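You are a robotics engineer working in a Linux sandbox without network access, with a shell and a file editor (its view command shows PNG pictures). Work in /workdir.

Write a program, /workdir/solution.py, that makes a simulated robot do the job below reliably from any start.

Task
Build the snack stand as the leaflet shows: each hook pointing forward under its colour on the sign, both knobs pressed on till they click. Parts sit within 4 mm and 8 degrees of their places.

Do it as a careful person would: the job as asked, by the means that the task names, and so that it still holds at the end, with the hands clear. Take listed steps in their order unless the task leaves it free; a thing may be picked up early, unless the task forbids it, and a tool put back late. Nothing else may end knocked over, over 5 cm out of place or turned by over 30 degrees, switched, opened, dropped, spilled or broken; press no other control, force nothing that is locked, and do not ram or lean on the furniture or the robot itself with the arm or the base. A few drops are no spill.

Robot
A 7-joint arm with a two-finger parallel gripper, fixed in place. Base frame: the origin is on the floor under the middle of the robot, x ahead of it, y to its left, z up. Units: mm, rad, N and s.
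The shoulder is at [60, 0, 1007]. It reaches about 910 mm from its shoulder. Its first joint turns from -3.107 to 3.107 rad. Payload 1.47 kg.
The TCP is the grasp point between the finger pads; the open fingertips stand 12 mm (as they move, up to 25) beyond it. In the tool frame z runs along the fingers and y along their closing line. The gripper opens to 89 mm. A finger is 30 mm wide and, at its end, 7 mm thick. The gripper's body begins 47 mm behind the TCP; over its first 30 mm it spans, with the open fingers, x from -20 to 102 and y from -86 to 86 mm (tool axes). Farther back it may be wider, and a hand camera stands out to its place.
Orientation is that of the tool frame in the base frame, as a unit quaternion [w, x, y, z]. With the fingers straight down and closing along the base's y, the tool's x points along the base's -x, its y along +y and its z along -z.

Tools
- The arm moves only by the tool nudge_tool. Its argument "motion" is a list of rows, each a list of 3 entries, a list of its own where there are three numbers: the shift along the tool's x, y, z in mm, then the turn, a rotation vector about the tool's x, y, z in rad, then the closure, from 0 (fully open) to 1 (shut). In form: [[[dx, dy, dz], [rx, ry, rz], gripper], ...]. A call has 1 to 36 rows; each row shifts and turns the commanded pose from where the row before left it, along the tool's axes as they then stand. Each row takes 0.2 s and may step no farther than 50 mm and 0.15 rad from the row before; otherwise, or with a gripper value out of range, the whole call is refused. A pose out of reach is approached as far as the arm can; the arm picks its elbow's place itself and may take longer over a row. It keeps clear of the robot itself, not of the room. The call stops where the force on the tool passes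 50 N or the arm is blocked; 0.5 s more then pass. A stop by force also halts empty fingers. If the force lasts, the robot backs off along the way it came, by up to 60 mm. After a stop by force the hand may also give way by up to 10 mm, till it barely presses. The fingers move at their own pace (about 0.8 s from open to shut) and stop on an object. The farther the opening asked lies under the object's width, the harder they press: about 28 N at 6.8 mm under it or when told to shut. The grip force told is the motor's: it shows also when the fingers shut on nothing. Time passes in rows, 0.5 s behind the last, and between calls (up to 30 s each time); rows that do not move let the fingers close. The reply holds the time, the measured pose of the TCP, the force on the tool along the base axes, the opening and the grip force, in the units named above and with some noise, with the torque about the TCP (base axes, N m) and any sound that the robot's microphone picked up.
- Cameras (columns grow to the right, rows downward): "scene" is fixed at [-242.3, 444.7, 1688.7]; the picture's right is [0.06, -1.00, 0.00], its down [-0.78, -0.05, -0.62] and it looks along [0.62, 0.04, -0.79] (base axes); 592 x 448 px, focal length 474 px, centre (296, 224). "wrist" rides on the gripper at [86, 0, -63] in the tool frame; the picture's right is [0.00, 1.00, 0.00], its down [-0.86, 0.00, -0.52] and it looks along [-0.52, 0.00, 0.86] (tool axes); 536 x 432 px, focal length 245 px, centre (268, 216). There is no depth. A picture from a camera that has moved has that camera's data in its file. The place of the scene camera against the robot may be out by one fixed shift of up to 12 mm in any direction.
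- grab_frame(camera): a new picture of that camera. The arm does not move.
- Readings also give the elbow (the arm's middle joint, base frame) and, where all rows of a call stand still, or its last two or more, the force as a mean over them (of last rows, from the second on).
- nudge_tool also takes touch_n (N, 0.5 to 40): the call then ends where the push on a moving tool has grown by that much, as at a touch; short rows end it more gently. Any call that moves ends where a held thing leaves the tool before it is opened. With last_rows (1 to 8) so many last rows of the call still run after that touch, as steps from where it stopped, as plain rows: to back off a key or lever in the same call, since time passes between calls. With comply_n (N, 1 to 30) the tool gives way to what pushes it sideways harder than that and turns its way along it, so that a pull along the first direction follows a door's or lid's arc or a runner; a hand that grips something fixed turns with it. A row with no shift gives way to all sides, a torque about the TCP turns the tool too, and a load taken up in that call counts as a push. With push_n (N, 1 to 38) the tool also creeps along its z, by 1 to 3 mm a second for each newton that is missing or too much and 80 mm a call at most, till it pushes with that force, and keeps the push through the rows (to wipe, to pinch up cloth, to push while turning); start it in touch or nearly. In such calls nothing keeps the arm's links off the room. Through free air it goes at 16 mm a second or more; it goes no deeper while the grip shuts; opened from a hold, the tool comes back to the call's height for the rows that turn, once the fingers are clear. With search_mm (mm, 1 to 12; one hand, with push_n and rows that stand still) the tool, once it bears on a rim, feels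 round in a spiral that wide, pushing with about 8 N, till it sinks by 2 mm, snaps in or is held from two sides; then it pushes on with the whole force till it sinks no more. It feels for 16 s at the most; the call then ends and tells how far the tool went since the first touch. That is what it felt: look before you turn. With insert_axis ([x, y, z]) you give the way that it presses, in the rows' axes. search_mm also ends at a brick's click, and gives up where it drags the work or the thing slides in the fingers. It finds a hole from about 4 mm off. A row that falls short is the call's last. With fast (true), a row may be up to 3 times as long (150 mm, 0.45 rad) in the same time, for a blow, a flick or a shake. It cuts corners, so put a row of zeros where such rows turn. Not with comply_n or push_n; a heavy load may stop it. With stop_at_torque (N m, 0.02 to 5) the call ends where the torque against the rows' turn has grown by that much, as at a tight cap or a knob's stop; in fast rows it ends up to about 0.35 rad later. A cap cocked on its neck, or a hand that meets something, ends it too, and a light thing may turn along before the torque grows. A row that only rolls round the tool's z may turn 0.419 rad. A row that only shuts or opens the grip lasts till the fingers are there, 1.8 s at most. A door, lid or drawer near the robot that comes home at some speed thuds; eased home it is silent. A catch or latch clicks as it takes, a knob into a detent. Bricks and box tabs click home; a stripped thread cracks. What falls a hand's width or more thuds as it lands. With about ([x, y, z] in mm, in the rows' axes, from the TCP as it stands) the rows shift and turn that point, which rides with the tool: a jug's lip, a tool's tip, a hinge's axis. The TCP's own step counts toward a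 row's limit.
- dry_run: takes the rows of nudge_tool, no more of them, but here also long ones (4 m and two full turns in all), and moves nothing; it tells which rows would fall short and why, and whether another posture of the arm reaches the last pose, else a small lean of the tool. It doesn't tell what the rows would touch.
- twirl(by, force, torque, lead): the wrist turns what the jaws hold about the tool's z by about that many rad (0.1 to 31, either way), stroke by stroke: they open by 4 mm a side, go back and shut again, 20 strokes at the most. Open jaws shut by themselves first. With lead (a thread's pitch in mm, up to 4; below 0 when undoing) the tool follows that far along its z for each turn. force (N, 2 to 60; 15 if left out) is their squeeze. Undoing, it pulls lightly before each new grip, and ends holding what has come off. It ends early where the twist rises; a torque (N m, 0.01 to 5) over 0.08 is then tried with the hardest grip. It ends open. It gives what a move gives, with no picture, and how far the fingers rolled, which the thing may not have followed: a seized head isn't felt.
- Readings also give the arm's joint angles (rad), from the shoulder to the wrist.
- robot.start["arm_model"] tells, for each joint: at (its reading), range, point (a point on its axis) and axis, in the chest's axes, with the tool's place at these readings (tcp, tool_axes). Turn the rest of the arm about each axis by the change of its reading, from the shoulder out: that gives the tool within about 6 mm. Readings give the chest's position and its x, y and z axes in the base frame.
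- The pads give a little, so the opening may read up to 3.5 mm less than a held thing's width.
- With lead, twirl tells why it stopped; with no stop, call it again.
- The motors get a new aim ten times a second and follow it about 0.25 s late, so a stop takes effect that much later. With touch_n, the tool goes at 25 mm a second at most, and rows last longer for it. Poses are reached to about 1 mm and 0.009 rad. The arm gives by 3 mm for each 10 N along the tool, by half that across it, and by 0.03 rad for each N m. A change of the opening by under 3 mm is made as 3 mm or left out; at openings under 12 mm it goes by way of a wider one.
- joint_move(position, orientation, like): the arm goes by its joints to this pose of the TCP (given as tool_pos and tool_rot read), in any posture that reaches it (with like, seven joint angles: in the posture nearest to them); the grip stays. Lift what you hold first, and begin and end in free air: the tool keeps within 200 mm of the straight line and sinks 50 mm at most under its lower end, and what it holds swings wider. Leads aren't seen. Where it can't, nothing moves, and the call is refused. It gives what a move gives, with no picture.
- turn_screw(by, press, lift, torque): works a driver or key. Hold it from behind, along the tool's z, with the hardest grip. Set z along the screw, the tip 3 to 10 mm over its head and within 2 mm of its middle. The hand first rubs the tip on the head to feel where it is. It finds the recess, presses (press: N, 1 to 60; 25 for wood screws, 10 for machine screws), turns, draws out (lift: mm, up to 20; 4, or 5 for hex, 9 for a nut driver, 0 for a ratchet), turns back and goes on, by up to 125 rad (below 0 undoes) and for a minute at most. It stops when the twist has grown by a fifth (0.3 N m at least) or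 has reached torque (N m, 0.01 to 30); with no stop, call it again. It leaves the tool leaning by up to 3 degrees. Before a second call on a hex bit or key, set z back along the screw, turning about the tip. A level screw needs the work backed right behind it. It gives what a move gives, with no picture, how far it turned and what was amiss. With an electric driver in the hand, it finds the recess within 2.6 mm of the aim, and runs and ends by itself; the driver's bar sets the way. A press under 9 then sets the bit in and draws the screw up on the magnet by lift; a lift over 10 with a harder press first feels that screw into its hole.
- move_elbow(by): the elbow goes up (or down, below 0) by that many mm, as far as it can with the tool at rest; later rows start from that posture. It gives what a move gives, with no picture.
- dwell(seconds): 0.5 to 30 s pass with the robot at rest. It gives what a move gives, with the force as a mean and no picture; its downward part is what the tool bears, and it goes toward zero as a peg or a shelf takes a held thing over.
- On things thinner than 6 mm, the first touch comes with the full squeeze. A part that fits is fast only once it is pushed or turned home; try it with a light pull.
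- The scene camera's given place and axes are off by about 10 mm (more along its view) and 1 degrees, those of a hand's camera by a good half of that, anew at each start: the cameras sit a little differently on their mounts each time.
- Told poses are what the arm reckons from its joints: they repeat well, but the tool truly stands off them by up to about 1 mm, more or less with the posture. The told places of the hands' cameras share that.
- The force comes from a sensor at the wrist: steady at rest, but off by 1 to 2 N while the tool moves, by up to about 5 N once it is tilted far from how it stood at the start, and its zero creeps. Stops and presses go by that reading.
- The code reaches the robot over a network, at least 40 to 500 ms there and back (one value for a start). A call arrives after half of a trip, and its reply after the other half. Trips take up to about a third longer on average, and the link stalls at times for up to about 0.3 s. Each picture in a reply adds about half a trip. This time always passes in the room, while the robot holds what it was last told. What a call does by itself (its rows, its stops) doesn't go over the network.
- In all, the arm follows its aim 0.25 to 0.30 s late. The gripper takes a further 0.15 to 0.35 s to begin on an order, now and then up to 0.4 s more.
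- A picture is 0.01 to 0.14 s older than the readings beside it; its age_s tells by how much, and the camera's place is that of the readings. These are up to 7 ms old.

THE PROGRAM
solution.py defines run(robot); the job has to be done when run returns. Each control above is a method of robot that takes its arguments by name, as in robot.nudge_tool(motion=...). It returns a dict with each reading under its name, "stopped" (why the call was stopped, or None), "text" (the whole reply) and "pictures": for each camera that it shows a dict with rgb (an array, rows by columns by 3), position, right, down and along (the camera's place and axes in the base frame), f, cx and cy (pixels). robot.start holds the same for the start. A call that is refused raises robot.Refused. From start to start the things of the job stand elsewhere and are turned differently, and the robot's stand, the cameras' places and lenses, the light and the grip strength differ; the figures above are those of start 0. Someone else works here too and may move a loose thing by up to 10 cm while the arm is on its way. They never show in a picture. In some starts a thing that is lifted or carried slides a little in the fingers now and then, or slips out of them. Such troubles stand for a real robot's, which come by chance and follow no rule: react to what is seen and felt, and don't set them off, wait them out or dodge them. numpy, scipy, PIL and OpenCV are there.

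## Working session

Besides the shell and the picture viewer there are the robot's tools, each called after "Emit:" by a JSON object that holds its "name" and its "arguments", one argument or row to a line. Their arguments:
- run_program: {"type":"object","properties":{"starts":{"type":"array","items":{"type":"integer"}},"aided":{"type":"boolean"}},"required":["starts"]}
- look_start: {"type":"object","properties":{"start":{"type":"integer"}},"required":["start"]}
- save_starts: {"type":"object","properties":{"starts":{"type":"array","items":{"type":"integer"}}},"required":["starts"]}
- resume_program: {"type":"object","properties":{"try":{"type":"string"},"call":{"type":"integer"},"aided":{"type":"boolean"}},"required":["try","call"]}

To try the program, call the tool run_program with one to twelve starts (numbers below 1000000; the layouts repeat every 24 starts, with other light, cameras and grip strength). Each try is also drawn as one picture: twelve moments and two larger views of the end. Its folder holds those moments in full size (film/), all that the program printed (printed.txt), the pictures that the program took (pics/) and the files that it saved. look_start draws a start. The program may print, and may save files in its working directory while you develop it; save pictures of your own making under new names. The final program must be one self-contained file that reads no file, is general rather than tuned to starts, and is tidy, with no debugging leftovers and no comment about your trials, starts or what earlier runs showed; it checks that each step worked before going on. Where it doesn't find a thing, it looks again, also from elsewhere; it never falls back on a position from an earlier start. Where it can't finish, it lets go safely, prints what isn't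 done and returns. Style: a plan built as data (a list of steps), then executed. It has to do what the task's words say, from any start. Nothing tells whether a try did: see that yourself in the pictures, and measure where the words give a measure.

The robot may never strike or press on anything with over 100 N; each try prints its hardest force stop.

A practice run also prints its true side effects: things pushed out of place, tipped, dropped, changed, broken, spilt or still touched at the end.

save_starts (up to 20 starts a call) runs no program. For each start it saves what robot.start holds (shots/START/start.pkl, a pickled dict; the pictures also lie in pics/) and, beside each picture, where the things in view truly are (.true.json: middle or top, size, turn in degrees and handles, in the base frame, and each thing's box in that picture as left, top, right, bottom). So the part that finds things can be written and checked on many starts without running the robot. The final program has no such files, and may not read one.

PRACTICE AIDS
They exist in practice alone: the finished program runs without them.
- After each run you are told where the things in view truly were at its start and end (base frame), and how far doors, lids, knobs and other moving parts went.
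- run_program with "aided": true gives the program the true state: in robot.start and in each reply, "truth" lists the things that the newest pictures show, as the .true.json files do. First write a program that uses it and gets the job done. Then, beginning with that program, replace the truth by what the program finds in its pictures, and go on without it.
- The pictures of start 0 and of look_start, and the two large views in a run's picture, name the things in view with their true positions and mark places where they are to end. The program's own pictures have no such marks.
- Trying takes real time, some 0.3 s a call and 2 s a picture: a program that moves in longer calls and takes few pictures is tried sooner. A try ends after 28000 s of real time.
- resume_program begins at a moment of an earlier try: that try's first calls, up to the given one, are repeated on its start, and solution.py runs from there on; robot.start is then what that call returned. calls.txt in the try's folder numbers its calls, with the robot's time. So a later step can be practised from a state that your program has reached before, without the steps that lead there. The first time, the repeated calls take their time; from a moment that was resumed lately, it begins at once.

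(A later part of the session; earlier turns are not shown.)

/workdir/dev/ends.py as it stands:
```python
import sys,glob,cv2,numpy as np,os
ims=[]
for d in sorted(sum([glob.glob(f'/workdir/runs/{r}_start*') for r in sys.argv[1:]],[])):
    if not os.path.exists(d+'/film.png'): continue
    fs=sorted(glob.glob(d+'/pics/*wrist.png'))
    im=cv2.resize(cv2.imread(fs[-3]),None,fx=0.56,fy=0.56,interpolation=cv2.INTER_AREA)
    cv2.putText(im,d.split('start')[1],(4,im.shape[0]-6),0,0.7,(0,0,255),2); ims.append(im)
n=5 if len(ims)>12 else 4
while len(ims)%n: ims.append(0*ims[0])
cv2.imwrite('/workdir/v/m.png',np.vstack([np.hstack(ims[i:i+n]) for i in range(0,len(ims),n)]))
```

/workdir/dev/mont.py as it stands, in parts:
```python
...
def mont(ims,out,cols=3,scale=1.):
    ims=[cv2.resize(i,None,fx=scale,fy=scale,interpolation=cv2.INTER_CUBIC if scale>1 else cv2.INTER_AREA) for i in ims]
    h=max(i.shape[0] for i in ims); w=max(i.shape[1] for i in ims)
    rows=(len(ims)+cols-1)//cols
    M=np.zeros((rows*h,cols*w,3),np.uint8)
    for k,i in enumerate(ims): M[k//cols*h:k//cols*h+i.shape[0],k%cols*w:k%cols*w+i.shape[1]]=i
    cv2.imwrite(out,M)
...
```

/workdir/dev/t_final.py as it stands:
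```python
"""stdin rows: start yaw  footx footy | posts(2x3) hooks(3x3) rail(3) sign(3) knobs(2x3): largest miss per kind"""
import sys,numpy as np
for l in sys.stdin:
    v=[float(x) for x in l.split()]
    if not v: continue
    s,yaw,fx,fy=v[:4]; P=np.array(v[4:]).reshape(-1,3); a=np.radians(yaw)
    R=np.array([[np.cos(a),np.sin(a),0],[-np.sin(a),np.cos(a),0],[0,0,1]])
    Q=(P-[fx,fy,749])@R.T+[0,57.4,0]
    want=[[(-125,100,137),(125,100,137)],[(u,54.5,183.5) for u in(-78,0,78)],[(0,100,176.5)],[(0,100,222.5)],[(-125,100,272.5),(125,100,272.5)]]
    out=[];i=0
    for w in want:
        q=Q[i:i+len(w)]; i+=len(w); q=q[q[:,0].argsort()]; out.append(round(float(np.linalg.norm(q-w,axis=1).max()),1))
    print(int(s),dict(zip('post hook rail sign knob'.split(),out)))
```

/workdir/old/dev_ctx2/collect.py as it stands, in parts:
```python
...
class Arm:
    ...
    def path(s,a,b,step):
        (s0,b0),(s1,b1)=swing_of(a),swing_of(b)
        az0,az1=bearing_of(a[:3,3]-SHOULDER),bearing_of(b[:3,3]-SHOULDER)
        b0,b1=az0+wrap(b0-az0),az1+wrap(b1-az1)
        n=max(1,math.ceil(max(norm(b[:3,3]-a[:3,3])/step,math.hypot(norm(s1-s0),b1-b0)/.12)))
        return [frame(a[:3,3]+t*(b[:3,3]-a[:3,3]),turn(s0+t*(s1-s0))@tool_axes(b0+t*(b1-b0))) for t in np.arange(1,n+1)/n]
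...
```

Emit:
{"name": "run_program", "arguments": {
  "starts": [107,108,109,110,111,112,113,114]
}}

```text
start 107: the program ran to its end; ended at 820 s after 418 calls; force stops 0; side effects: none; picture: runs/044_start107/film.png
truly, at the start (base frame, mm): stand post middle [668.0, 315.0, 880.0], turned -45.0 degrees; stand post middle [732.0, 251.0, 880.0], turned -45.0 degrees; packet hook middle [671.0, 120.0, 778.0], turned -45.0 degrees; packet hook middle [558.0, 233.0, 778.0], turned -45.0 degrees; packet hook middle [615.0, 176.0, 778.0], turned -45.0 degrees; hook rail middle [87.0, 555.0, 760.0], turned -52.0 degrees; snack sign middle [262.0, 651.0, 784.0], turned -45.0 degrees; end knob middle [490.0, 180.0, 760.0], turned -65.0 degrees; end knob middle [556.0, 172.0, 760.0], turned -31.0 degrees; grey work board middle [428.0, 400.0, 761.0], turned -45.0 degrees; stand foot middle [468.0, 440.0, 768.0], turned -45.0 degrees
truly, at the end (base frame, mm): stand post middle [410.0, 558.0, 886.0], turned -19.0 degrees; stand post middle [587.0, 382.0, 886.0], turned -27.0 degrees; packet hook middle [410.0, 493.0, 932.0], turned -45.0 degrees; packet hook middle [466.0, 437.0, 931.0], turned -45.0 degrees; packet hook middle [521.0, 382.0, 932.0], turned -46.0 degrees; hook rail middle [498.0, 470.0, 926.0], turned -45.0 degrees; snack sign middle [499.0, 471.0, 972.0], turned -45.0 degrees; end knob middle [587.0, 382.0, 1022.0], turned -131.0 degrees; end knob middle [410.0, 558.0, 1022.0], turned -108.0 degrees; grey work board middle [428.0, 400.0, 761.0], turned -45.0 degrees; stand foot middle [468.0, 440.0, 768.0], turned -45.0 degrees
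truly, parts that move: left curtain slides from 0 (shut) to 806 (open) mm: 644.6 at the start, 644.6 to 644.6 on the way, 644.6 at the end
fit the right knob: the arm fell short
the stand is built

start 108: the program ran to its end; ended at 1016 s after 447 calls; force stops 0; side effects: none; picture: runs/044_start108/film.png
truly, at the start (base frame, mm): stand post middle [595.0, -250.0, 880.0], turned -90.0 degrees; stand post middle [595.0, -340.0, 880.0], turned -90.0 degrees; packet hook middle [459.0, -390.0, 778.0], turned -90.0 degrees; packet hook middle [459.0, -230.0, 778.0], turned -90.0 degrees; packet hook middle [459.0, -310.0, 778.0], turned -90.0 degrees; hook rail middle [360.0, 303.0, 760.0], turned -105.0 degrees; snack sign middle [545.0, 275.0, 784.0], turned -90.0 degrees; end knob middle [333.0, 97.0, 760.0], turned -107.0 degrees; end knob middle [352.0, -61.0, 760.0], turned 161.0 degrees; grey work board middle [485.0, -20.0, 761.0], turned -90.0 degrees; stand foot middle [543.0, -20.0, 768.0], turned -90.0 degrees
truly, at the end (base frame, mm): stand post middle [585.0, 105.0, 886.0], turned -44.0 degrees; stand post middle [585.0, -145.0, 886.0], turned -121.0 degrees; packet hook middle [539.0, 57.0, 932.0], turned -90.0 degrees; packet hook middle [539.0, -20.0, 932.0], turned -90.0 degrees; packet hook middle [539.0, -97.0, 932.0], turned -90.0 degrees; hook rail middle [585.0, -20.0, 926.0], turned 90.0 degrees; snack sign middle [585.0, -20.0, 972.0], turned -90.0 degrees; end knob middle [585.0, -145.0, 1022.0], turned 169.0 degrees; end knob middle [585.0, 105.0, 1022.0], turned 178.0 degrees; grey work board middle [485.0, -20.0, 761.0], turned -90.0 degrees; stand foot middle [543.0, -20.0, 768.0], turned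 -90.0 degrees
truly, parts that move: left curtain slides from 0 (shut) to 806 (open) mm: 644.6 at the start, 644.6 to 644.6 on the way, 644.6 at the end
the stand is built

start 109: the program ran to its end; ended at 749 s after 402 calls; force stops 0; side effects: none; picture: runs/044_start109/film.png
truly, at the start (base frame, mm): stand post middle [668.0, 315.0, 880.0], turned -45.0 degrees; stand post middle [732.0, 251.0, 880.0], turned -45.0 degrees; packet hook middle [671.0, 120.0, 778.0], turned -45.0 degrees; packet hook middle [558.0, 233.0, 778.0], turned -45.0 degrees; packet hook middle [615.0, 176.0, 778.0], turned -45.0 degrees; hook rail middle [193.0, 629.0, 760.0], turned 143.0 degrees; snack sign middle [262.0, 651.0, 784.0], turned -45.0 degrees; end knob middle [438.0, 237.0, 760.0], turned 140.0 degrees; end knob middle [457.0, 188.0, 760.0], turned 38.0 degrees
truly, at the end (base frame, mm): stand post middle [410.0, 559.0, 886.0], turned -15.0 degrees; stand post middle [587.0, 382.0, 886.0], turned -31.0 degrees; packet hook middle [410.0, 494.0, 931.0], turned -45.0 degrees; packet hook middle [466.0, 438.0, 933.0], turned -45.0 degrees; packet hook middle [521.0, 382.0, 931.0], turned -45.0 degrees; hook rail middle [499.0, 470.0, 926.0], turned 135.0 degrees; snack sign middle [499.0, 471.0, 972.0], turned -45.0 degrees; end knob middle [410.0, 559.0, 1022.0], turned -131.0 degrees; end knob middle [587.0, 382.0, 1022.0], turned -56.0 degrees; grey work board middle [428.0, 400.0, 761.0], turned -45.0 degrees; stand foot middle [468.0, 440.0, 768.0], turned -45.0 degrees
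truly, parts that move: left curtain slides from 0 (shut) to 806 (open) mm: 644.6 at the start, 644.6 to 644.6 on the way, 644.6 at the end
the stand is built

start 110: the program ran to its end; ended at 843 s after 463 calls; force stops 0; side effects: none; picture: runs/044_start110/film.png
truly, at the start (base frame, mm): stand post middle [704.0, 279.0, 880.0], turned -45.0 degrees; stand post middle [767.0, 216.0, 880.0], turned -45.0 degrees; packet hook middle [706.0, 84.0, 778.0], turned -45.0 degrees; packet hook middle [593.0, 197.0, 778.0], turned -45.0 degrees; packet hook middle [650.0, 141.0, 778.0], turned -45.0 degrees; hook rail middle [197.0, 629.0, 760.0], turned -55.0 degrees; snack sign middle [297.0, 615.0, 784.0], turned -45.0 degrees; end knob middle [448.0, 159.0, 760.0], turned 153.0 degrees; end knob middle [282.0, 394.0, 760.0], turned 163.0 degrees; grey work board middle [463.0, 364.0, 761.0], turned -45.0 degrees; stand foot middle [504.0, 405.0, 768.0], turned -45.0 degrees
truly, at the end (base frame, mm): stand post middle [445.0, 523.0, 886.0], turned -14.0 degrees; stand post middle [622.0, 347.0, 886.0], turned -29.0 degrees; packet hook middle [447.0, 457.0, 932.0], turned -45.0 degrees; packet hook middle [502.0, 402.0, 932.0], turned -45.0 degrees; packet hook middle [557.0, 346.0, 932.0], turned -45.0 degrees; hook rail middle [534.0, 435.0, 926.0], turned -45.0 degrees; snack sign middle [534.0, 435.0, 972.0], turned -45.0 degrees; end knob middle [622.0, 347.0, 1022.0], turned -138.0 degrees; end knob middle [445.0, 523.0, 1022.0], turned -138.0 degrees; grey work board middle [463.0, 364.0, 761.0], turned -45.0 degrees; stand foot middle [504.0, 405.0, 768.0], turned -45.0 degrees
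truly, parts that move: left curtain slides from 0 (shut) to 806 (open) mm: 644.6 at the start, 644.6 to 644.6 on the way, 644.6 at the end
the stand is built

start 111: the program ran to its end; ended at 1161 s after 597 calls; force stops 0; side effects: none; picture: runs/044_start111/film.png
truly, at the start (base frame, mm): stand post middle [633.0, 279.0, 880.0], turned -45.0 degrees; stand post middle [696.0, 216.0, 880.0], turned -45.0 degrees; packet hook middle [636.0, 84.0, 778.0], turned -45.0 degrees; packet hook middle [523.0, 197.0, 778.0], turned -45.0 degrees; packet hook middle [579.0, 141.0, 778.0], turned -45.0 degrees; hook rail middle [130.0, 542.0, 760.0], turned -25.0 degrees; snack sign middle [226.0, 615.0, 784.0], turned -45.0 degrees; end knob middle [350.0, 265.0, 760.0], turned -105.0 degrees; end knob middle [223.0, 374.0, 760.0], turned -80.0 degrees
truly, at the end (base frame, mm): stand post middle [375.0, 523.0, 886.0], turned -7.0 degrees; stand post middle [552.0, 347.0, 886.0], turned -29.0 degrees; packet hook middle [376.0, 458.0, 932.0], turned -45.0 degrees; packet hook middle [430.0, 404.0, 932.0], turned -45.0 degrees; packet hook middle [486.0, 347.0, 932.0], turned -45.0 degrees; hook rail middle [463.0, 435.0, 926.0], turned -45.0 degrees; snack sign middle [463.0, 435.0, 972.0], turned -45.0 degrees; end knob middle [551.0, 347.0, 1022.0], turned -131.0 degrees; end knob middle [375.0, 523.0, 1022.0], turned -109.0 degrees; grey work board middle [392.0, 364.0, 761.0], turned -45.0 degrees; stand foot middle [433.0, 405.0, 768.0], turned -45.0 degrees
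truly, parts that move: left curtain slides from 0 (shut) to 806 (open) mm: 644.6 at the start, 644.6 to 644.6 on the way, 644.6 at the end
fit the sign: stopped in row 1: the held thing left the tool; the commanded pose is now the measured one
the stand is built

start 112: the program ran to its end; ended at 795 s after 422 calls; force stops 0; side effects: none; picture: runs/044_start112/film.png
truly, at the start (base frame, mm): stand post middle [597.0, 315.0, 880.0], turned -45.0 degrees; stand post middle [661.0, 251.0, 880.0], turned -45.0 degrees; packet hook middle [600.0, 120.0, 778.0], turned -45.0 degrees; packet hook middle [487.0, 233.0, 778.0], turned -45.0 degrees; packet hook middle [544.0, 176.0, 778.0], turned -45.0 degrees; hook rail middle [90.0, 617.0, 760.0], turned -55.0 degrees; snack sign middle [191.0, 651.0, 784.0], turned -45.0 degrees; end knob middle [215.0, 391.0, 760.0], turned -70.0 degrees; end knob middle [372.0, 210.0, 760.0], turned 70.0 degrees
truly, at the end (base frame, mm): stand post middle [339.0, 559.0, 886.0], turned -16.0 degrees; stand post middle [516.0, 382.0, 886.0], turned -29.0 degrees; packet hook middle [341.0, 491.0, 932.0], turned -45.0 degrees; packet hook middle [394.0, 438.0, 932.0], turned -45.0 degrees; packet hook middle [450.0, 382.0, 931.0], turned -45.0 degrees; hook rail middle [427.0, 470.0, 926.0], turned -45.0 degrees; snack sign middle [427.0, 471.0, 972.0], turned -45.0 degrees; end knob middle [516.0, 382.0, 1022.0], turned -129.0 degrees; end knob middle [339.0, 559.0, 1022.0], turned -131.0 degrees; grey work board middle [357.0, 400.0, 761.0], turned -45.0 degrees; stand foot middle [398.0, 440.0, 768.0], turned -45.0 degrees
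truly, parts that move: left curtain slides from 0 (shut) to 806 (open) mm: 644.6 at the start, 644.6 to 644.6 on the way, 644.6 at the end
the stand is built

start 113: the program ran to its end; ended at 912 s after 455 calls; force stops 0; side effects: none; picture: runs/044_start113/film.png
truly, at the start (base frame, mm): stand post middle [597.0, 315.0, 880.0], turned -45.0 degrees; stand post middle [661.0, 251.0, 880.0], turned -45.0 degrees; packet hook middle [600.0, 120.0, 778.0], turned -45.0 degrees; packet hook middle [487.0, 233.0, 778.0], turned -45.0 degrees; packet hook middle [544.0, 176.0, 778.0], turned -45.0 degrees; hook rail middle [5.0, 558.0, 760.0], turned -35.0 degrees; snack sign middle [191.0, 651.0, 784.0], turned -45.0 degrees; end knob middle [358.0, 195.0, 760.0], turned -169.0 degrees; end knob middle [424.0, 586.0, 751.0], turned 27.0 degrees; grey work board middle [357.0, 400.0, 761.0], turned -45.0 degrees; stand foot middle [398.0, 440.0, 768.0], turned -45.0 degrees
truly, at the end (base frame, mm): stand post middle [339.0, 559.0, 886.0], turned -14.0 degrees; stand post middle [516.0, 382.0, 886.0], turned -30.0 degrees; packet hook middle [339.0, 494.0, 932.0], turned -45.0 degrees; packet hook middle [395.0, 437.0, 932.0], turned -45.0 degrees; packet hook middle [450.0, 382.0, 932.0], turned -45.0 degrees; hook rail middle [428.0, 470.0, 926.0], turned 135.0 degrees; snack sign middle [428.0, 471.0, 972.0], turned -45.0 degrees; end knob middle [339.0, 559.0, 1022.0], turned -132.0 degrees; end knob middle [516.0, 382.0, 1022.0], turned -123.0 degrees; grey work board middle [357.0, 400.0, 761.0], turned -45.0 degrees; stand foot middle [398.0, 440.0, 768.0], turned -45.0 degrees
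truly, parts that move: left curtain slides from 0 (shut) to 806 (open) mm: 644.6 at the start, 644.6 to 644.6 on the way, 644.6 at the end
the stand is built

start 114: the program ran to its end; ended at 1207 s after 565 calls; force stops 0; side effects: none; picture: runs/044_start114/film.png
truly, at the start (base frame, mm): stand post middle [527.0, 315.0, 880.0], turned -45.0 degrees; stand post middle [590.0, 251.0, 880.0], turned -45.0 degrees; packet hook middle [530.0, 120.0, 778.0], turned -45.0 degrees; packet hook middle [417.0, 233.0, 778.0], turned -45.0 degrees; packet hook middle [473.0, 176.0, 778.0], turned -45.0 degrees; hook rail middle [-11.0, 513.0, 760.0], turned -46.0 degrees; snack sign middle [120.0, 651.0, 784.0], turned -45.0 degrees; end knob middle [294.0, 182.0, 760.0], turned 102.0 degrees; end knob middle [352.0, 166.0, 760.0], turned -9.0 degrees
truly, at the end (base frame, mm): stand post middle [269.0, 559.0, 886.0], turned 7.0 degrees; stand post middle [445.0, 382.0, 886.0], turned 16.0 degrees; packet hook middle [269.0, 493.0, 932.0], turned -45.0 degrees; packet hook middle [324.0, 439.0, 932.0], turned -45.0 degrees; packet hook middle [380.0, 382.0, 933.0], turned -45.0 degrees; hook rail middle [357.0, 471.0, 926.0], turned -45.0 degrees; snack sign middle [358.0, 471.0, 972.0], turned -45.0 degrees; end knob middle [446.0, 382.0, 1022.0], turned -56.0 degrees; end knob middle [269.0, 559.0, 1022.0], turned -101.0 degrees; grey work board middle [286.0, 400.0, 761.0], turned -45.0 degrees; stand foot middle [327.0, 440.0, 768.0], turned -45.0 degrees
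truly, parts that move: left curtain slides from 0 (shut) to 806 (open) mm: 644.6 at the start, 644.6 to 644.6 on the way, 644.6 at the end
fit the rail: the rail is not where it was
fit the rail: stopped in row 12: the held thing left the tool; the commanded pose is now the measured one
fit the left hook: stopped in row 5: the held thing left the tool; the commanded pose is now the measured one
the stand is built
```

```bash
cd /workdir/dev && python3 t_final.py <<'E'
107 -45 468 440 410 558 886 587 382 886 410 493 932 466 437 931 521 382 932 498 470 926 499 471 972 587 382 1022 410 558 1022
108 -90 543 -20 585 105 886 585 -145 886 539 57 932 539 -20 932 539 -97 932 585 -20 926 585 -20 972 585 -145 1022 585 105 1022
109 -45 468 440 410 559 886 587 382 886 410 494 931 466 438 933 521 382 931 499 470 926 499 471 972 410 559 1022 587 382 1022
110 -45 504 405 445 523 886 622 347 886 447 457 932 502 402 932 557 346 932 534 435 926 534 435 972 622 347 1022 445 523 1022
111 -45 433 405 375 523 886 552 347 886 376 458 932 430 404 932 486 347 932 463 435 926 463 435 972 551 347 1022 375 523 1022
112 -45 398 440 339 559 886 516 382 886 341 491 932 394 438 932 450 382 931 427 470 926 427 471 972 516 382 1022 339 559 1022
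113 -45 398 440 339 559 886 516 382 886 339 494 932 395 437 932 450 382 932 428 470 926 428 471 972 339 559 1022 516 382 1022
114 -45 327 440 269 559 886 445 382 886 269 493 932 324 439 932 380 382 933 357 471 926 358 471 972 446 382 1022 269 559 1022
E
python3 ends.py 044
```

```text
107 {'post': 0.6, 'hook': 1.8, 'rail': 0.5, 'sign': 1.3, 'knob': 0.8}
108 {'post': 0.6, 'hook': 1.6, 'rail': 0.8, 'sign': 0.8, 'knob': 0.8}
109 {'post': 0.6, 'hook': 1.9, 'rail': 1.0, 'sign': 1.3, 'knob': 0.7}
110 {'post': 0.9, 'hook': 1.9, 'rail': 0.5, 'sign': 0.5, 'knob': 1.0}
111 {'post': 0.6, 'hook': 1.5, 'rail': 0.5, 'sign': 0.5, 'knob': 0.8}
112 {'post': 0.9, 'hook': 2.2, 'rail': 1.2, 'sign': 1.5, 'knob': 1.0}
113 {'post': 0.9, 'hook': 2.1, 'rail': 0.5, 'sign': 1.0, 'knob': 1.0}
114 {'post': 0.6, 'hook': 1.5, 'rail': 1.0, 'sign': 1.3, 'knob': 0.7}
```

View /workdir/v/m.png

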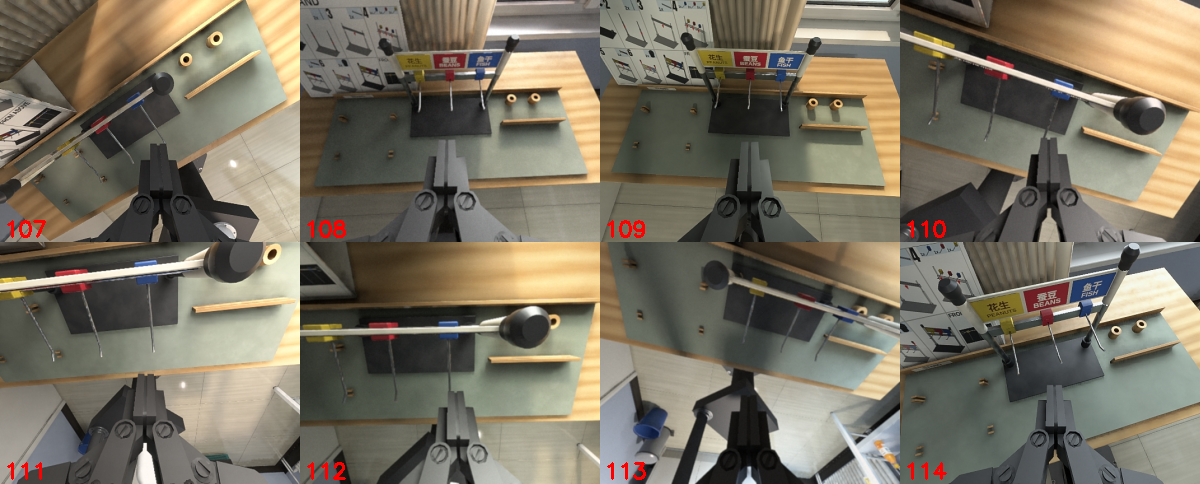

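View /workdir/runs/044_start111/film.png

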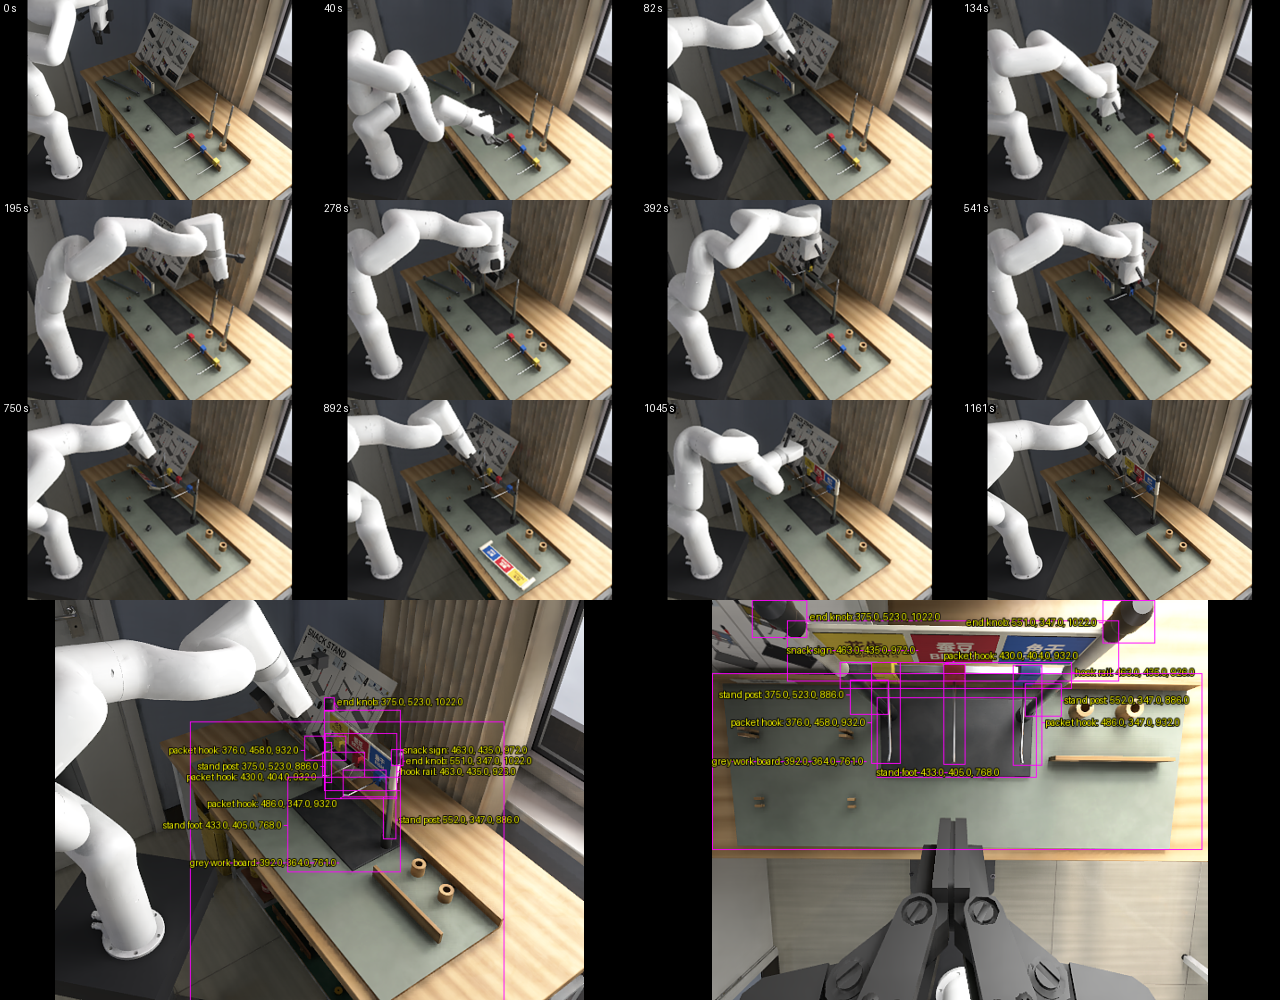

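Emit:
{"name": "run_program", "arguments": {
  "starts": [115,116,117,118,119,120,121,122]
}}

```text
start 115: the program ran to its end; ended at 1021 s after 421 calls; force stops 0; side effects: none; picture: runs/045_start115/film.png
truly, at the start (base frame, mm): stand post middle [545.0, -150.0, 880.0], turned -90.0 degrees; stand post middle [545.0, -240.0, 880.0], turned -90.0 degrees; packet hook middle [409.0, -290.0, 778.0], turned -90.0 degrees; packet hook middle [409.0, -130.0, 778.0], turned -90.0 degrees; packet hook middle [409.0, -210.0, 778.0], turned -90.0 degrees; hook rail middle [327.0, 408.0, 760.0], turned -87.0 degrees; snack sign middle [495.0, 375.0, 784.0], turned -90.0 degrees; end knob middle [307.0, 192.0, 760.0], turned 51.0 degrees; end knob middle [291.0, -89.0, 760.0], turned 91.0 degrees; grey work board middle [435.0, 80.0, 761.0], turned -90.0 degrees; stand foot middle [493.0, 80.0, 768.0], turned -90.0 degrees
truly, at the end (base frame, mm): stand post middle [535.0, 205.0, 886.0], turned -52.0 degrees; stand post middle [535.0, -45.0, 886.0], turned -53.0 degrees; packet hook middle [490.0, 158.0, 933.0], turned -90.0 degrees; packet hook middle [490.0, 80.0, 932.0], turned -90.0 degrees; packet hook middle [490.0, 2.0, 933.0], turned -90.0 degrees; hook rail middle [536.0, 80.0, 926.0], turned 90.0 degrees; snack sign middle [535.0, 79.0, 972.0], turned -90.0 degrees; end knob middle [535.0, 205.0, 1022.0], turned 94.0 degrees; end knob middle [535.0, -45.0, 1022.0], turned -79.0 degrees; grey work board middle [435.0, 80.0, 761.0], turned -90.0 degrees; stand foot middle [493.0, 80.0, 768.0], turned -90.0 degrees
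truly, parts that move: left curtain slides from 0 (shut) to 806 (open) mm: 644.6 at the start, 644.6 to 644.6 on the way, 644.6 at the end
the stand is built

start 116: the program ran to its end; ended at 899 s after 411 calls; force stops 0; side effects: none; picture: runs/045_start116/film.png
truly, at the start (base frame, mm): stand post middle [668.0, 315.0, 880.0], turned -45.0 degrees; stand post middle [732.0, 251.0, 880.0], turned -45.0 degrees; packet hook middle [671.0, 120.0, 778.0], turned -45.0 degrees; packet hook middle [558.0, 233.0, 778.0], turned -45.0 degrees; packet hook middle [615.0, 176.0, 778.0], turned -45.0 degrees; hook rail middle [105.0, 571.0, 760.0], turned 164.0 degrees; snack sign middle [262.0, 651.0, 784.0], turned -45.0 degrees; end knob middle [485.0, 224.0, 760.0], turned -152.0 degrees; end knob middle [526.0, 138.0, 760.0], turned 23.0 degrees; grey work board middle [428.0, 400.0, 761.0], turned -45.0 degrees
truly, at the end (base frame, mm): stand post middle [410.0, 558.0, 886.0], turned -19.0 degrees; stand post middle [587.0, 382.0, 886.0], turned -29.0 degrees; packet hook middle [411.0, 491.0, 931.0], turned -45.0 degrees; packet hook middle [465.0, 438.0, 932.0], turned -45.0 degrees; packet hook middle [521.0, 382.0, 931.0], turned -45.0 degrees; hook rail middle [498.0, 470.0, 926.0], turned 135.0 degrees; snack sign middle [498.0, 471.0, 972.0], turned -45.0 degrees; end knob middle [587.0, 382.0, 1022.0], turned -154.0 degrees; end knob middle [410.0, 558.0, 1022.0], turned -146.0 degrees; grey work board middle [428.0, 400.0, 761.0], turned -45.0 degrees; stand foot middle [468.0, 440.0, 768.0], turned -45.0 degrees
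truly, parts that move: left curtain slides from 0 (shut) to 806 (open) mm: 644.6 at the start, 644.6 to 644.6 on the way, 644.6 at the end
the stand is built

start 117: the program ran to its end; ended at 833 s after 443 calls; force stops 0; side effects: none; picture: runs/045_start117/film.png
truly, at the start (base frame, mm): stand post middle [668.0, 315.0, 880.0], turned -45.0 degrees; stand post middle [732.0, 251.0, 880.0], turned -45.0 degrees; packet hook middle [671.0, 120.0, 778.0], turned -45.0 degrees; packet hook middle [558.0, 233.0, 778.0], turned -45.0 degrees; packet hook middle [615.0, 176.0, 778.0], turned -45.0 degrees; hook rail middle [155.0, 559.0, 760.0], turned -98.0 degrees; snack sign middle [262.0, 651.0, 784.0], turned -45.0 degrees; end knob middle [439.0, 262.0, 760.0], turned -49.0 degrees; end knob middle [485.0, 216.0, 760.0], turned -132.0 degrees; grey work board middle [428.0, 400.0, 761.0], turned -45.0 degrees; stand foot middle [468.0, 440.0, 768.0], turned -45.0 degrees
truly, at the end (base frame, mm): stand post middle [410.0, 559.0, 886.0], turned -8.0 degrees; stand post middle [587.0, 382.0, 886.0], turned -25.0 degrees; packet hook middle [412.0, 491.0, 932.0], turned -45.0 degrees; packet hook middle [467.0, 437.0, 932.0], turned -45.0 degrees; packet hook middle [520.0, 383.0, 932.0], turned -45.0 degrees; hook rail middle [499.0, 470.0, 926.0], turned -45.0 degrees; snack sign middle [498.0, 471.0, 972.0], turned -45.0 degrees; end knob middle [410.0, 559.0, 1022.0], turned -110.0 degrees; end knob middle [587.0, 382.0, 1022.0], turned -131.0 degrees; grey work board middle [428.0, 400.0, 761.0], turned -45.0 degrees; stand foot middle [468.0, 440.0, 768.0], turned -45.0 degrees
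truly, parts that move: left curtain slides from 0 (shut) to 806 (open) mm: 644.6 at the start, 644.6 to 644.6 on the way, 644.6 at the end
the stand is built

start 118: the program ran to its end; ended at 997 s after 486 calls; force stops 0; side effects: none; picture: runs/045_start118/film.png
truly, at the start (base frame, mm): stand post middle [633.0, 279.0, 880.0], turned -45.0 degrees; stand post middle [696.0, 216.0, 880.0], turned -45.0 degrees; packet hook middle [636.0, 84.0, 778.0], turned -45.0 degrees; packet hook middle [523.0, 197.0, 778.0], turned -45.0 degrees; packet hook middle [579.0, 141.0, 778.0], turned -45.0 degrees; hook rail middle [206.0, 688.0, 760.0], turned 133.0 degrees; snack sign middle [226.0, 615.0, 784.0], turned -45.0 degrees; end knob middle [312.0, 270.0, 760.0], turned -32.0 degrees; end knob middle [102.0, 390.0, 752.0], turned -143.0 degrees
truly, at the end (base frame, mm): stand post middle [375.0, 523.0, 886.0], turned -14.0 degrees; stand post middle [552.0, 347.0, 886.0], turned -29.0 degrees; packet hook middle [375.0, 459.0, 933.0], turned -45.0 degrees; packet hook middle [431.0, 402.0, 933.0], turned -45.0 degrees; packet hook middle [486.0, 347.0, 932.0], turned -45.0 degrees; hook rail middle [463.0, 435.0, 926.0], turned 135.0 degrees; snack sign middle [463.0, 435.0, 972.0], turned -45.0 degrees; end knob middle [552.0, 347.0, 1022.0], turned -132.0 degrees; end knob middle [375.0, 523.0, 1022.0], turned 24.0 degrees; grey work board middle [392.0, 364.0, 761.0], turned -45.0 degrees; stand foot middle [433.0, 405.0, 768.0], turned -45.0 degrees
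truly, parts that move: left curtain slides from 0 (shut) to 806 (open) mm: 644.6 at the start, 644.6 to 644.6 on the way, 644.6 at the end
the stand is built

start 119: the program ran to its end; ended at 1007 s after 425 calls; force stops 0; side effects: none; picture: runs/045_start119/film.png
truly, at the start (base frame, mm): stand post middle [545.0, -100.0, 880.0], turned -90.0 degrees; stand post middle [545.0, -190.0, 880.0], turned -90.0 degrees; packet hook middle [409.0, -240.0, 778.0], turned -90.0 degrees; packet hook middle [409.0, -80.0, 778.0], turned -90.0 degrees; packet hook middle [409.0, -160.0, 778.0], turned -90.0 degrees; hook rail middle [343.0, 391.0, 760.0], turned -109.0 degrees; snack sign middle [495.0, 425.0, 784.0], turned -90.0 degrees; end knob middle [318.0, -53.0, 760.0], turned -92.0 degrees; end knob middle [324.0, 15.0, 760.0], turned 117.0 degrees; grey work board middle [435.0, 130.0, 761.0], turned -90.0 degrees; stand foot middle [493.0, 130.0, 768.0], turned -90.0 degrees; stand leaflet middle [706.0, 464.0, 873.0], turned -90.0 degrees
truly, at the end (base frame, mm): stand post middle [535.0, 255.0, 886.0], turned 46.0 degrees; stand post middle [535.0, 5.0, 886.0], turned -30.0 degrees; packet hook middle [490.0, 206.0, 932.0], turned -90.0 degrees; packet hook middle [490.0, 131.0, 932.0], turned -90.0 degrees; packet hook middle [490.0, 52.0, 933.0], turned -90.0 degrees; hook rail middle [536.0, 130.0, 926.0], turned -90.0 degrees; snack sign middle [535.0, 130.0, 972.0], turned -90.0 degrees; end knob middle [535.0, 5.0, 1022.0], turned -108.0 degrees; end knob middle [535.0, 255.0, 1022.0], turned 117.0 degrees; grey work board middle [435.0, 130.0, 761.0], turned -90.0 degrees; stand foot middle [493.0, 130.0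, 768.0], turned -90.0 degrees
truly, parts that move: left curtain slides from 0 (shut) to 806 (open) mm: 644.6 at the start, 644.6 to 644.6 on the way, 644.6 at the end
the stand is built

start 120: the program ran to its end; ended at 843 s after 408 calls; force stops 0; side effects: none; picture: runs/045_start120/film.png
truly, at the start (base frame, mm): stand post middle [633.0, 350.0, 880.0], turned -45.0 degrees; stand post middle [697.0, 286.0, 880.0], turned -45.0 degrees; packet hook middle [636.0, 155.0, 778.0], turned -45.0 degrees; packet hook middle [523.0, 268.0, 778.0], turned -45.0 degrees; packet hook middle [579.0, 211.0, 778.0], turned -45.0 degrees; hook rail middle [127.0, 655.0, 760.0], turned 147.0 degrees; snack sign middle [226.0, 686.0, 784.0], turned -45.0 degrees; end knob middle [414.0, 334.0, 760.0], turned 53.0 degrees; end knob middle [453.0, 292.0, 760.0], turned 58.0 degrees; grey work board middle [392.0, 435.0, 761.0], turned -45.0 degrees; stand foot middle [433.0, 476.0, 768.0], turned -45.0 degrees
truly, at the end (base frame, mm): stand post middle [375.0, 594.0, 886.0], turned -19.0 degrees; stand post middle [552.0, 417.0, 886.0], turned -30.0 degrees; packet hook middle [374.0, 529.0, 932.0], turned -45.0 degrees; packet hook middle [430.0, 473.0, 932.0], turned -45.0 degrees; packet hook middle [486.0, 418.0, 933.0], turned -45.0 degrees; hook rail middle [463.0, 505.0, 926.0], turned -45.0 degrees; snack sign middle [464.0, 506.0, 972.0], turned -45.0 degrees; end knob middle [552.0, 417.0, 1022.0], turned -101.0 degrees; end knob middle [375.0, 594.0, 1022.0], turned -131.0 degrees; grey work board middle [392.0, 435.0, 761.0], turned -45.0 degrees; stand foot middle [433.0, 476.0, 768.0], turned -45.0 degrees
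truly, parts that move: left curtain slides from 0 (shut) to 806 (open) mm: 644.6 at the start, 644.6 to 644.6 on the way, 644.6 at the end
the stand is built

start 121: the program ran to its end; ended at 969 s after 432 calls; force stops 0; side effects: none; picture: runs/045_start121/film.png
truly, at the start (base frame, mm): stand post middle [668.0, 315.0, 880.0], turned -45.0 degrees; stand post middle [732.0, 251.0, 880.0], turned -45.0 degrees; packet hook middle [671.0, 120.0, 778.0], turned -45.0 degrees; packet hook middle [558.0, 233.0, 778.0], turned -45.0 degrees; packet hook middle [614.0, 176.0, 778.0], turned -45.0 degrees; hook rail middle [124.0, 586.0, 760.0], turned 137.0 degrees; snack sign middle [262.0, 651.0, 784.0], turned -45.0 degrees; end knob middle [325.0, 300.0, 760.0], turned -129.0 degrees; end knob middle [396.0, 255.0, 760.0], turned -150.0 degrees
truly, at the end (base frame, mm): stand post middle [410.0, 559.0, 886.0], turned -9.0 degrees; stand post middle [587.0, 382.0, 886.0], turned -29.0 degrees; packet hook middle [410.0, 493.0, 932.0], turned -45.0 degrees; packet hook middle [466.0, 437.0, 932.0], turned -45.0 degrees; packet hook middle [521.0, 383.0, 932.0], turned -45.0 degrees; hook rail middle [498.0, 470.0, 926.0], turned -45.0 degrees; snack sign middle [499.0, 471.0, 972.0], turned -45.0 degrees; end knob middle [410.0, 559.0, 1022.0], turned -129.0 degrees; end knob middle [587.0, 382.0, 1022.0], turned -149.0 degrees; grey work board middle [428.0, 400.0, 761.0], turned -45.0 degrees; stand foot middle [468.0, 440.0, 768.0], turned -45.0 degrees
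truly, parts that move: left curtain slides from 0 (shut) to 806 (open) mm: 644.6 at the start, 644.6 to 644.6 on the way, 644.6 at the end
the stand is built

start 122: the program ran to its end; ended at 952 s after 477 calls; force stops 0; side effects: none; picture: runs/045_start122/film.png
truly, at the start (base frame, mm): stand post middle [545.0, -300.0, 880.0], turned -90.0 degrees; stand post middle [545.0, -390.0, 880.0], turned -90.0 degrees; packet hook middle [409.0, -440.0, 778.0], turned -90.0 degrees; packet hook middle [409.0, -280.0, 778.0], turned -90.0 degrees; packet hook middle [409.0, -360.0, 778.0], turned -90.0 degrees; hook rail middle [312.0, 268.0, 760.0], turned 94.0 degrees; snack sign middle [495.0, 225.0, 784.0], turned -90.0 degrees; end knob middle [311.0, 2.0, 760.0], turned 5.0 degrees; end knob middle [276.0, -258.0, 760.0], turned 148.0 degrees; grey work board middle [435.0, -70.0, 761.0], turned -90.0 degrees; stand foot middle [492.0, -70.0, 768.0], turned -90.0 degrees
truly, at the end (base frame, mm): stand post middle [535.0, 55.0, 886.0], turned -90.0 degrees; stand post middle [535.0, -195.0, 886.0], turned -75.0 degrees; packet hook middle [489.0, 9.0, 932.0], turned -90.0 degrees; packet hook middle [489.0, -69.0, 932.0], turned -90.0 degrees; packet hook middle [490.0, -148.0, 932.0], turned -90.0 degrees; hook rail middle [535.0, -70.0, 926.0], turned -90.0 degrees; snack sign middle [535.0, -71.0, 972.0], turned -90.0 degrees; end knob middle [535.0, -195.0, 1022.0], turned -116.0 degrees; grey work board middle [435.0, -70.0, 761.0], turned -90.0 degrees; stand foot middle [492.0, -70.0, 768.0], turned -90.0 degrees
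truly, parts that move: left curtain slides from 0 (shut) to 806 (open) mm: 644.6 at the start, 644.6 to 644.6 on the way, 644.6 at the end
the stand is built
```

```bash
cd /workdir/dev && python3 t_final.py <<'E'
115 -90 493 80 535 205 886 535 -45 886 490 158 933 490 80 932 490 2 933 536 80 926 535 79 972 535 205 1022 535 -45 1022
116 -45 468 440 410 558 886 587 382 886 411 491 931 465 438 932 521 382 931 498 470 926 498 471 972 587 382 1022 410 558 1022
117 -45 468 440 410 559 886 587 382 886 412 491 932 467 437 932 520 383 932 499 470 926 498 471 972 410 559 1022 587 382 1022
118 -45 433 405 375 523 886 552 347 886 375 459 933 431 402 933 486 347 932 463 435 926 463 435 972 552 347 1022 375 523 1022
119 -90 493 130 535 255 886 535 5 886 490 206 932 490 131 932 490 52 933 536 130 926 535 130 972 535 5 1022 535 255 1022
120 -45 433 476 375 594 886 552 417 886 374 529 932 430 473 932 486 418 933 463 505 926 464 506 972 552 417 1022 375 594 1022
121 -45 468 440 410 559 886 587 382 886 410 493 932 466 437 932 521 383 932 498 470 926 499 471 972 410 559 1022 587 382 1022
122 -90 492 -70 535 55 886 535 -195 886 489 9 932 489 -69 932 490 -148 932 535 -70 926 535 -71 972 535 -195 1022 nan nan nan
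E
python3 ends.py 045; ls ../runs/045_start122/pics/*.png | tail -8; cat mont.py; cmp ../solution.py ../runs/045_start122/solution.py && echo same
```

```text
115 {'post': 0.6, 'hook': 0.5, 'rail': 0.6, 'sign': 1.3, 'knob': 0.8}
116 {'post': 0.6, 'hook': 2.6, 'rail': 0.5, 'sign': 1.0, 'knob': 0.8}
117 {'post': 0.6, 'hook': 2.5, 'rail': 1.0, 'sign': 1.0, 'knob': 0.7}
118 {'post': 0.6, 'hook': 1.3, 'rail': 0.5, 'sign': 0.5, 'knob': 0.8}
119 {'post': 0.6, 'hook': 2.1, 'rail': 0.6, 'sign': 0.8, 'knob': 0.8}
120 {'post': 0.9, 'hook': 1.9, 'rail': 1.2, 'sign': 1.0, 'knob': 1.0}
121 {'post': 0.6, 'hook': 1.1, 'rail': 0.5, 'sign': 1.3, 'knob': 0.7}
122 {'post': 0.4, 'hook': 1.1, 'rail': 0.6, 'sign': 1.2, 'knob': nan}
../runs/045_start122/pics/509_wrist.png
../runs/045_start122/pics/511_wrist.png
../runs/045_start122/pics/513_wrist.png
../runs/045_start122/pics/518_wrist.png
../runs/045_start122/pics/520_wrist.png
../runs/045_start122/pics/522_wrist.png
../runs/045_start122/pics/524_wrist.png
../runs/045_start122/pics/526_wrist.png
import sys,pickle,cv2,numpy as np
def load(f):
    if f.endswith('.pkl'):
        o=pickle.load(open(f,'rb')); p=o['pictures']; p=p.get('wrist') or p.get('scene'); return np.ascontiguousarray(p['rgb'][:,:,::-1])
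    return cv2.imread(f)
def mont(ims,out,cols=3,scale=1.):
    ims=[cv2.resize(i,None,fx=scale,fy=scale,interpolation=cv2.INTER_CUBIC if scale>1 else cv2.INTER_AREA) for i in ims]
    h=max(i.shape[0] for i in ims); w=max(i.shape[1] for i in ims)
    rows=(len(ims)+cols-1)//cols
    M=np.zeros((rows*h,cols*w,3),np.uint8)
    for k,i in enumerate(ims): M[k//cols*h:k//cols*h+i.shape[0],k%cols*w:k%cols*w+i.shape[1]]=i
    cv2.imwrite(out,M)
if __name__=='__main__':
    cols=int(sys.argv[1]); sc=float(sys.argv[2]); ims=[]
    for f in sys.argv[3:]:
        im=load(f); cv2.putText(im,f.split('/')[-1][:30],(4,14),0,.5,(0,255,255),1); ims.append(im)
    mont(ims,'/workdir/v/m.png',cols,sc)
same
```

View /workdir/v/m.png

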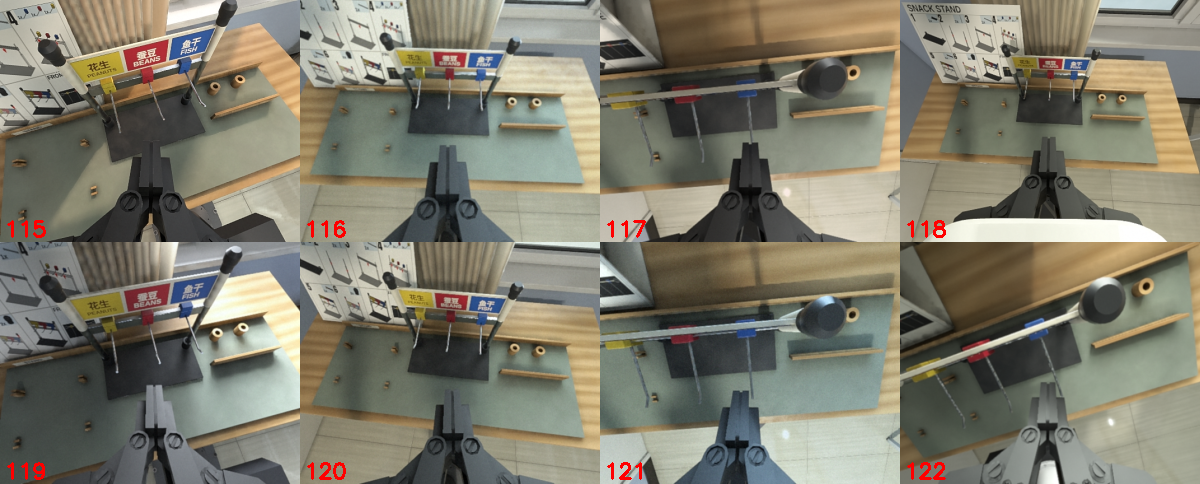

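View /workdir/runs/045_start122/film.png

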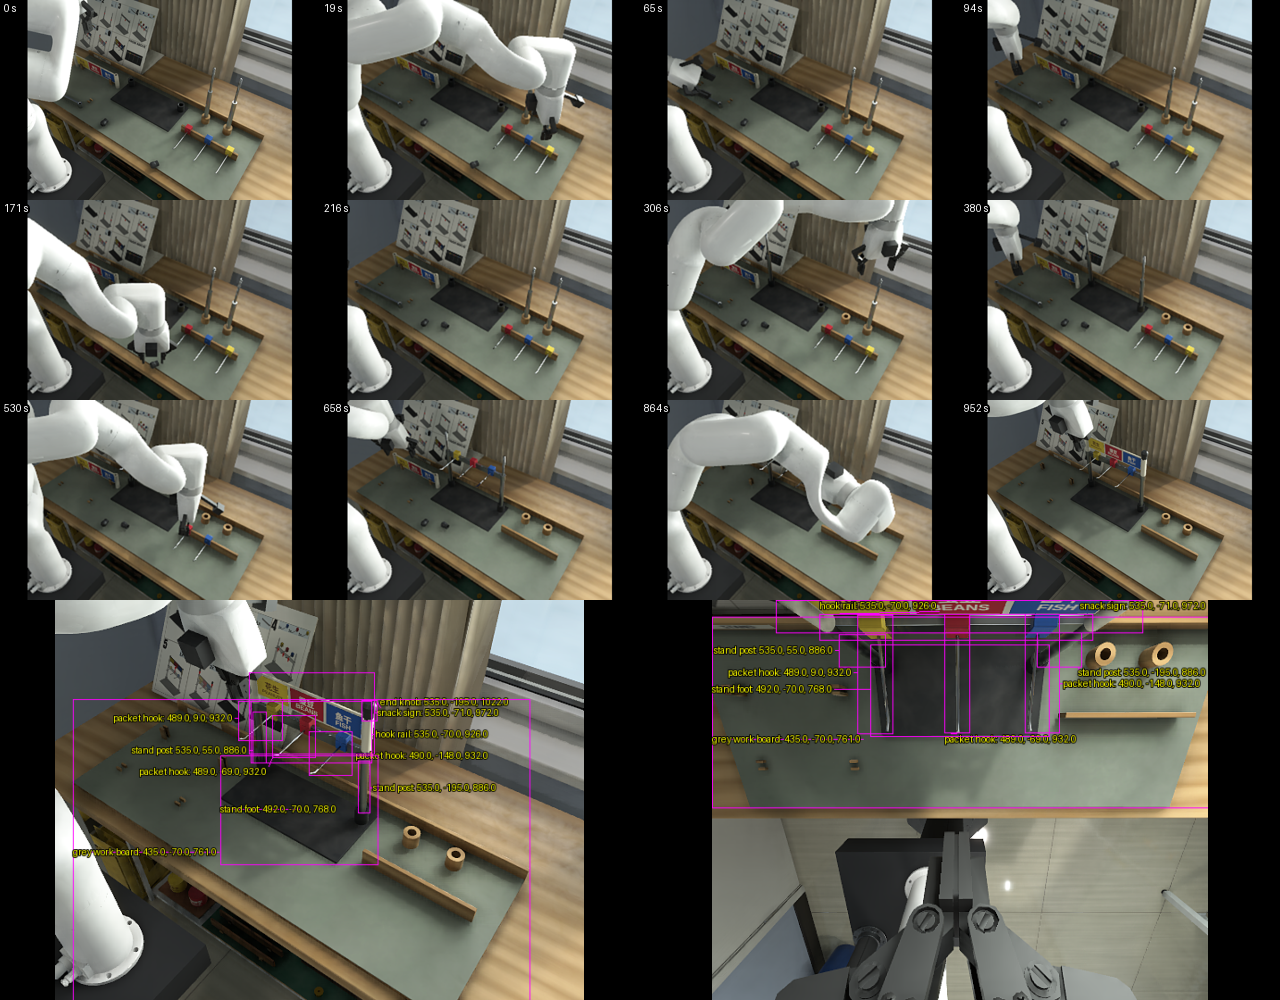

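```bash
cd /workdir/dev && python3 mont.py 3 0.8 ../runs/045_start122/pics/{513,518,520,522,524,526}_wrist.png && cp ../v/m.png ../v/m122.png && python3 - <<'E'
import cv2,sys
sys.path.insert(0,'.')
from mont import mont
ims=[]
for d in '043_start106 044_start107 044_start110 044_start112 044_start113 045_start117 045_start121'.split():
    im=cv2.imread(f'../runs/{d}/film.png')[600:800,700:1220].copy(); cv2.putText(im,d[9:],(4,192),0,.7,(0,0,255),2); ims.append(im)
mont(ims,'../v/m.png',3,0.85)
E
```

```text
(no output)
```

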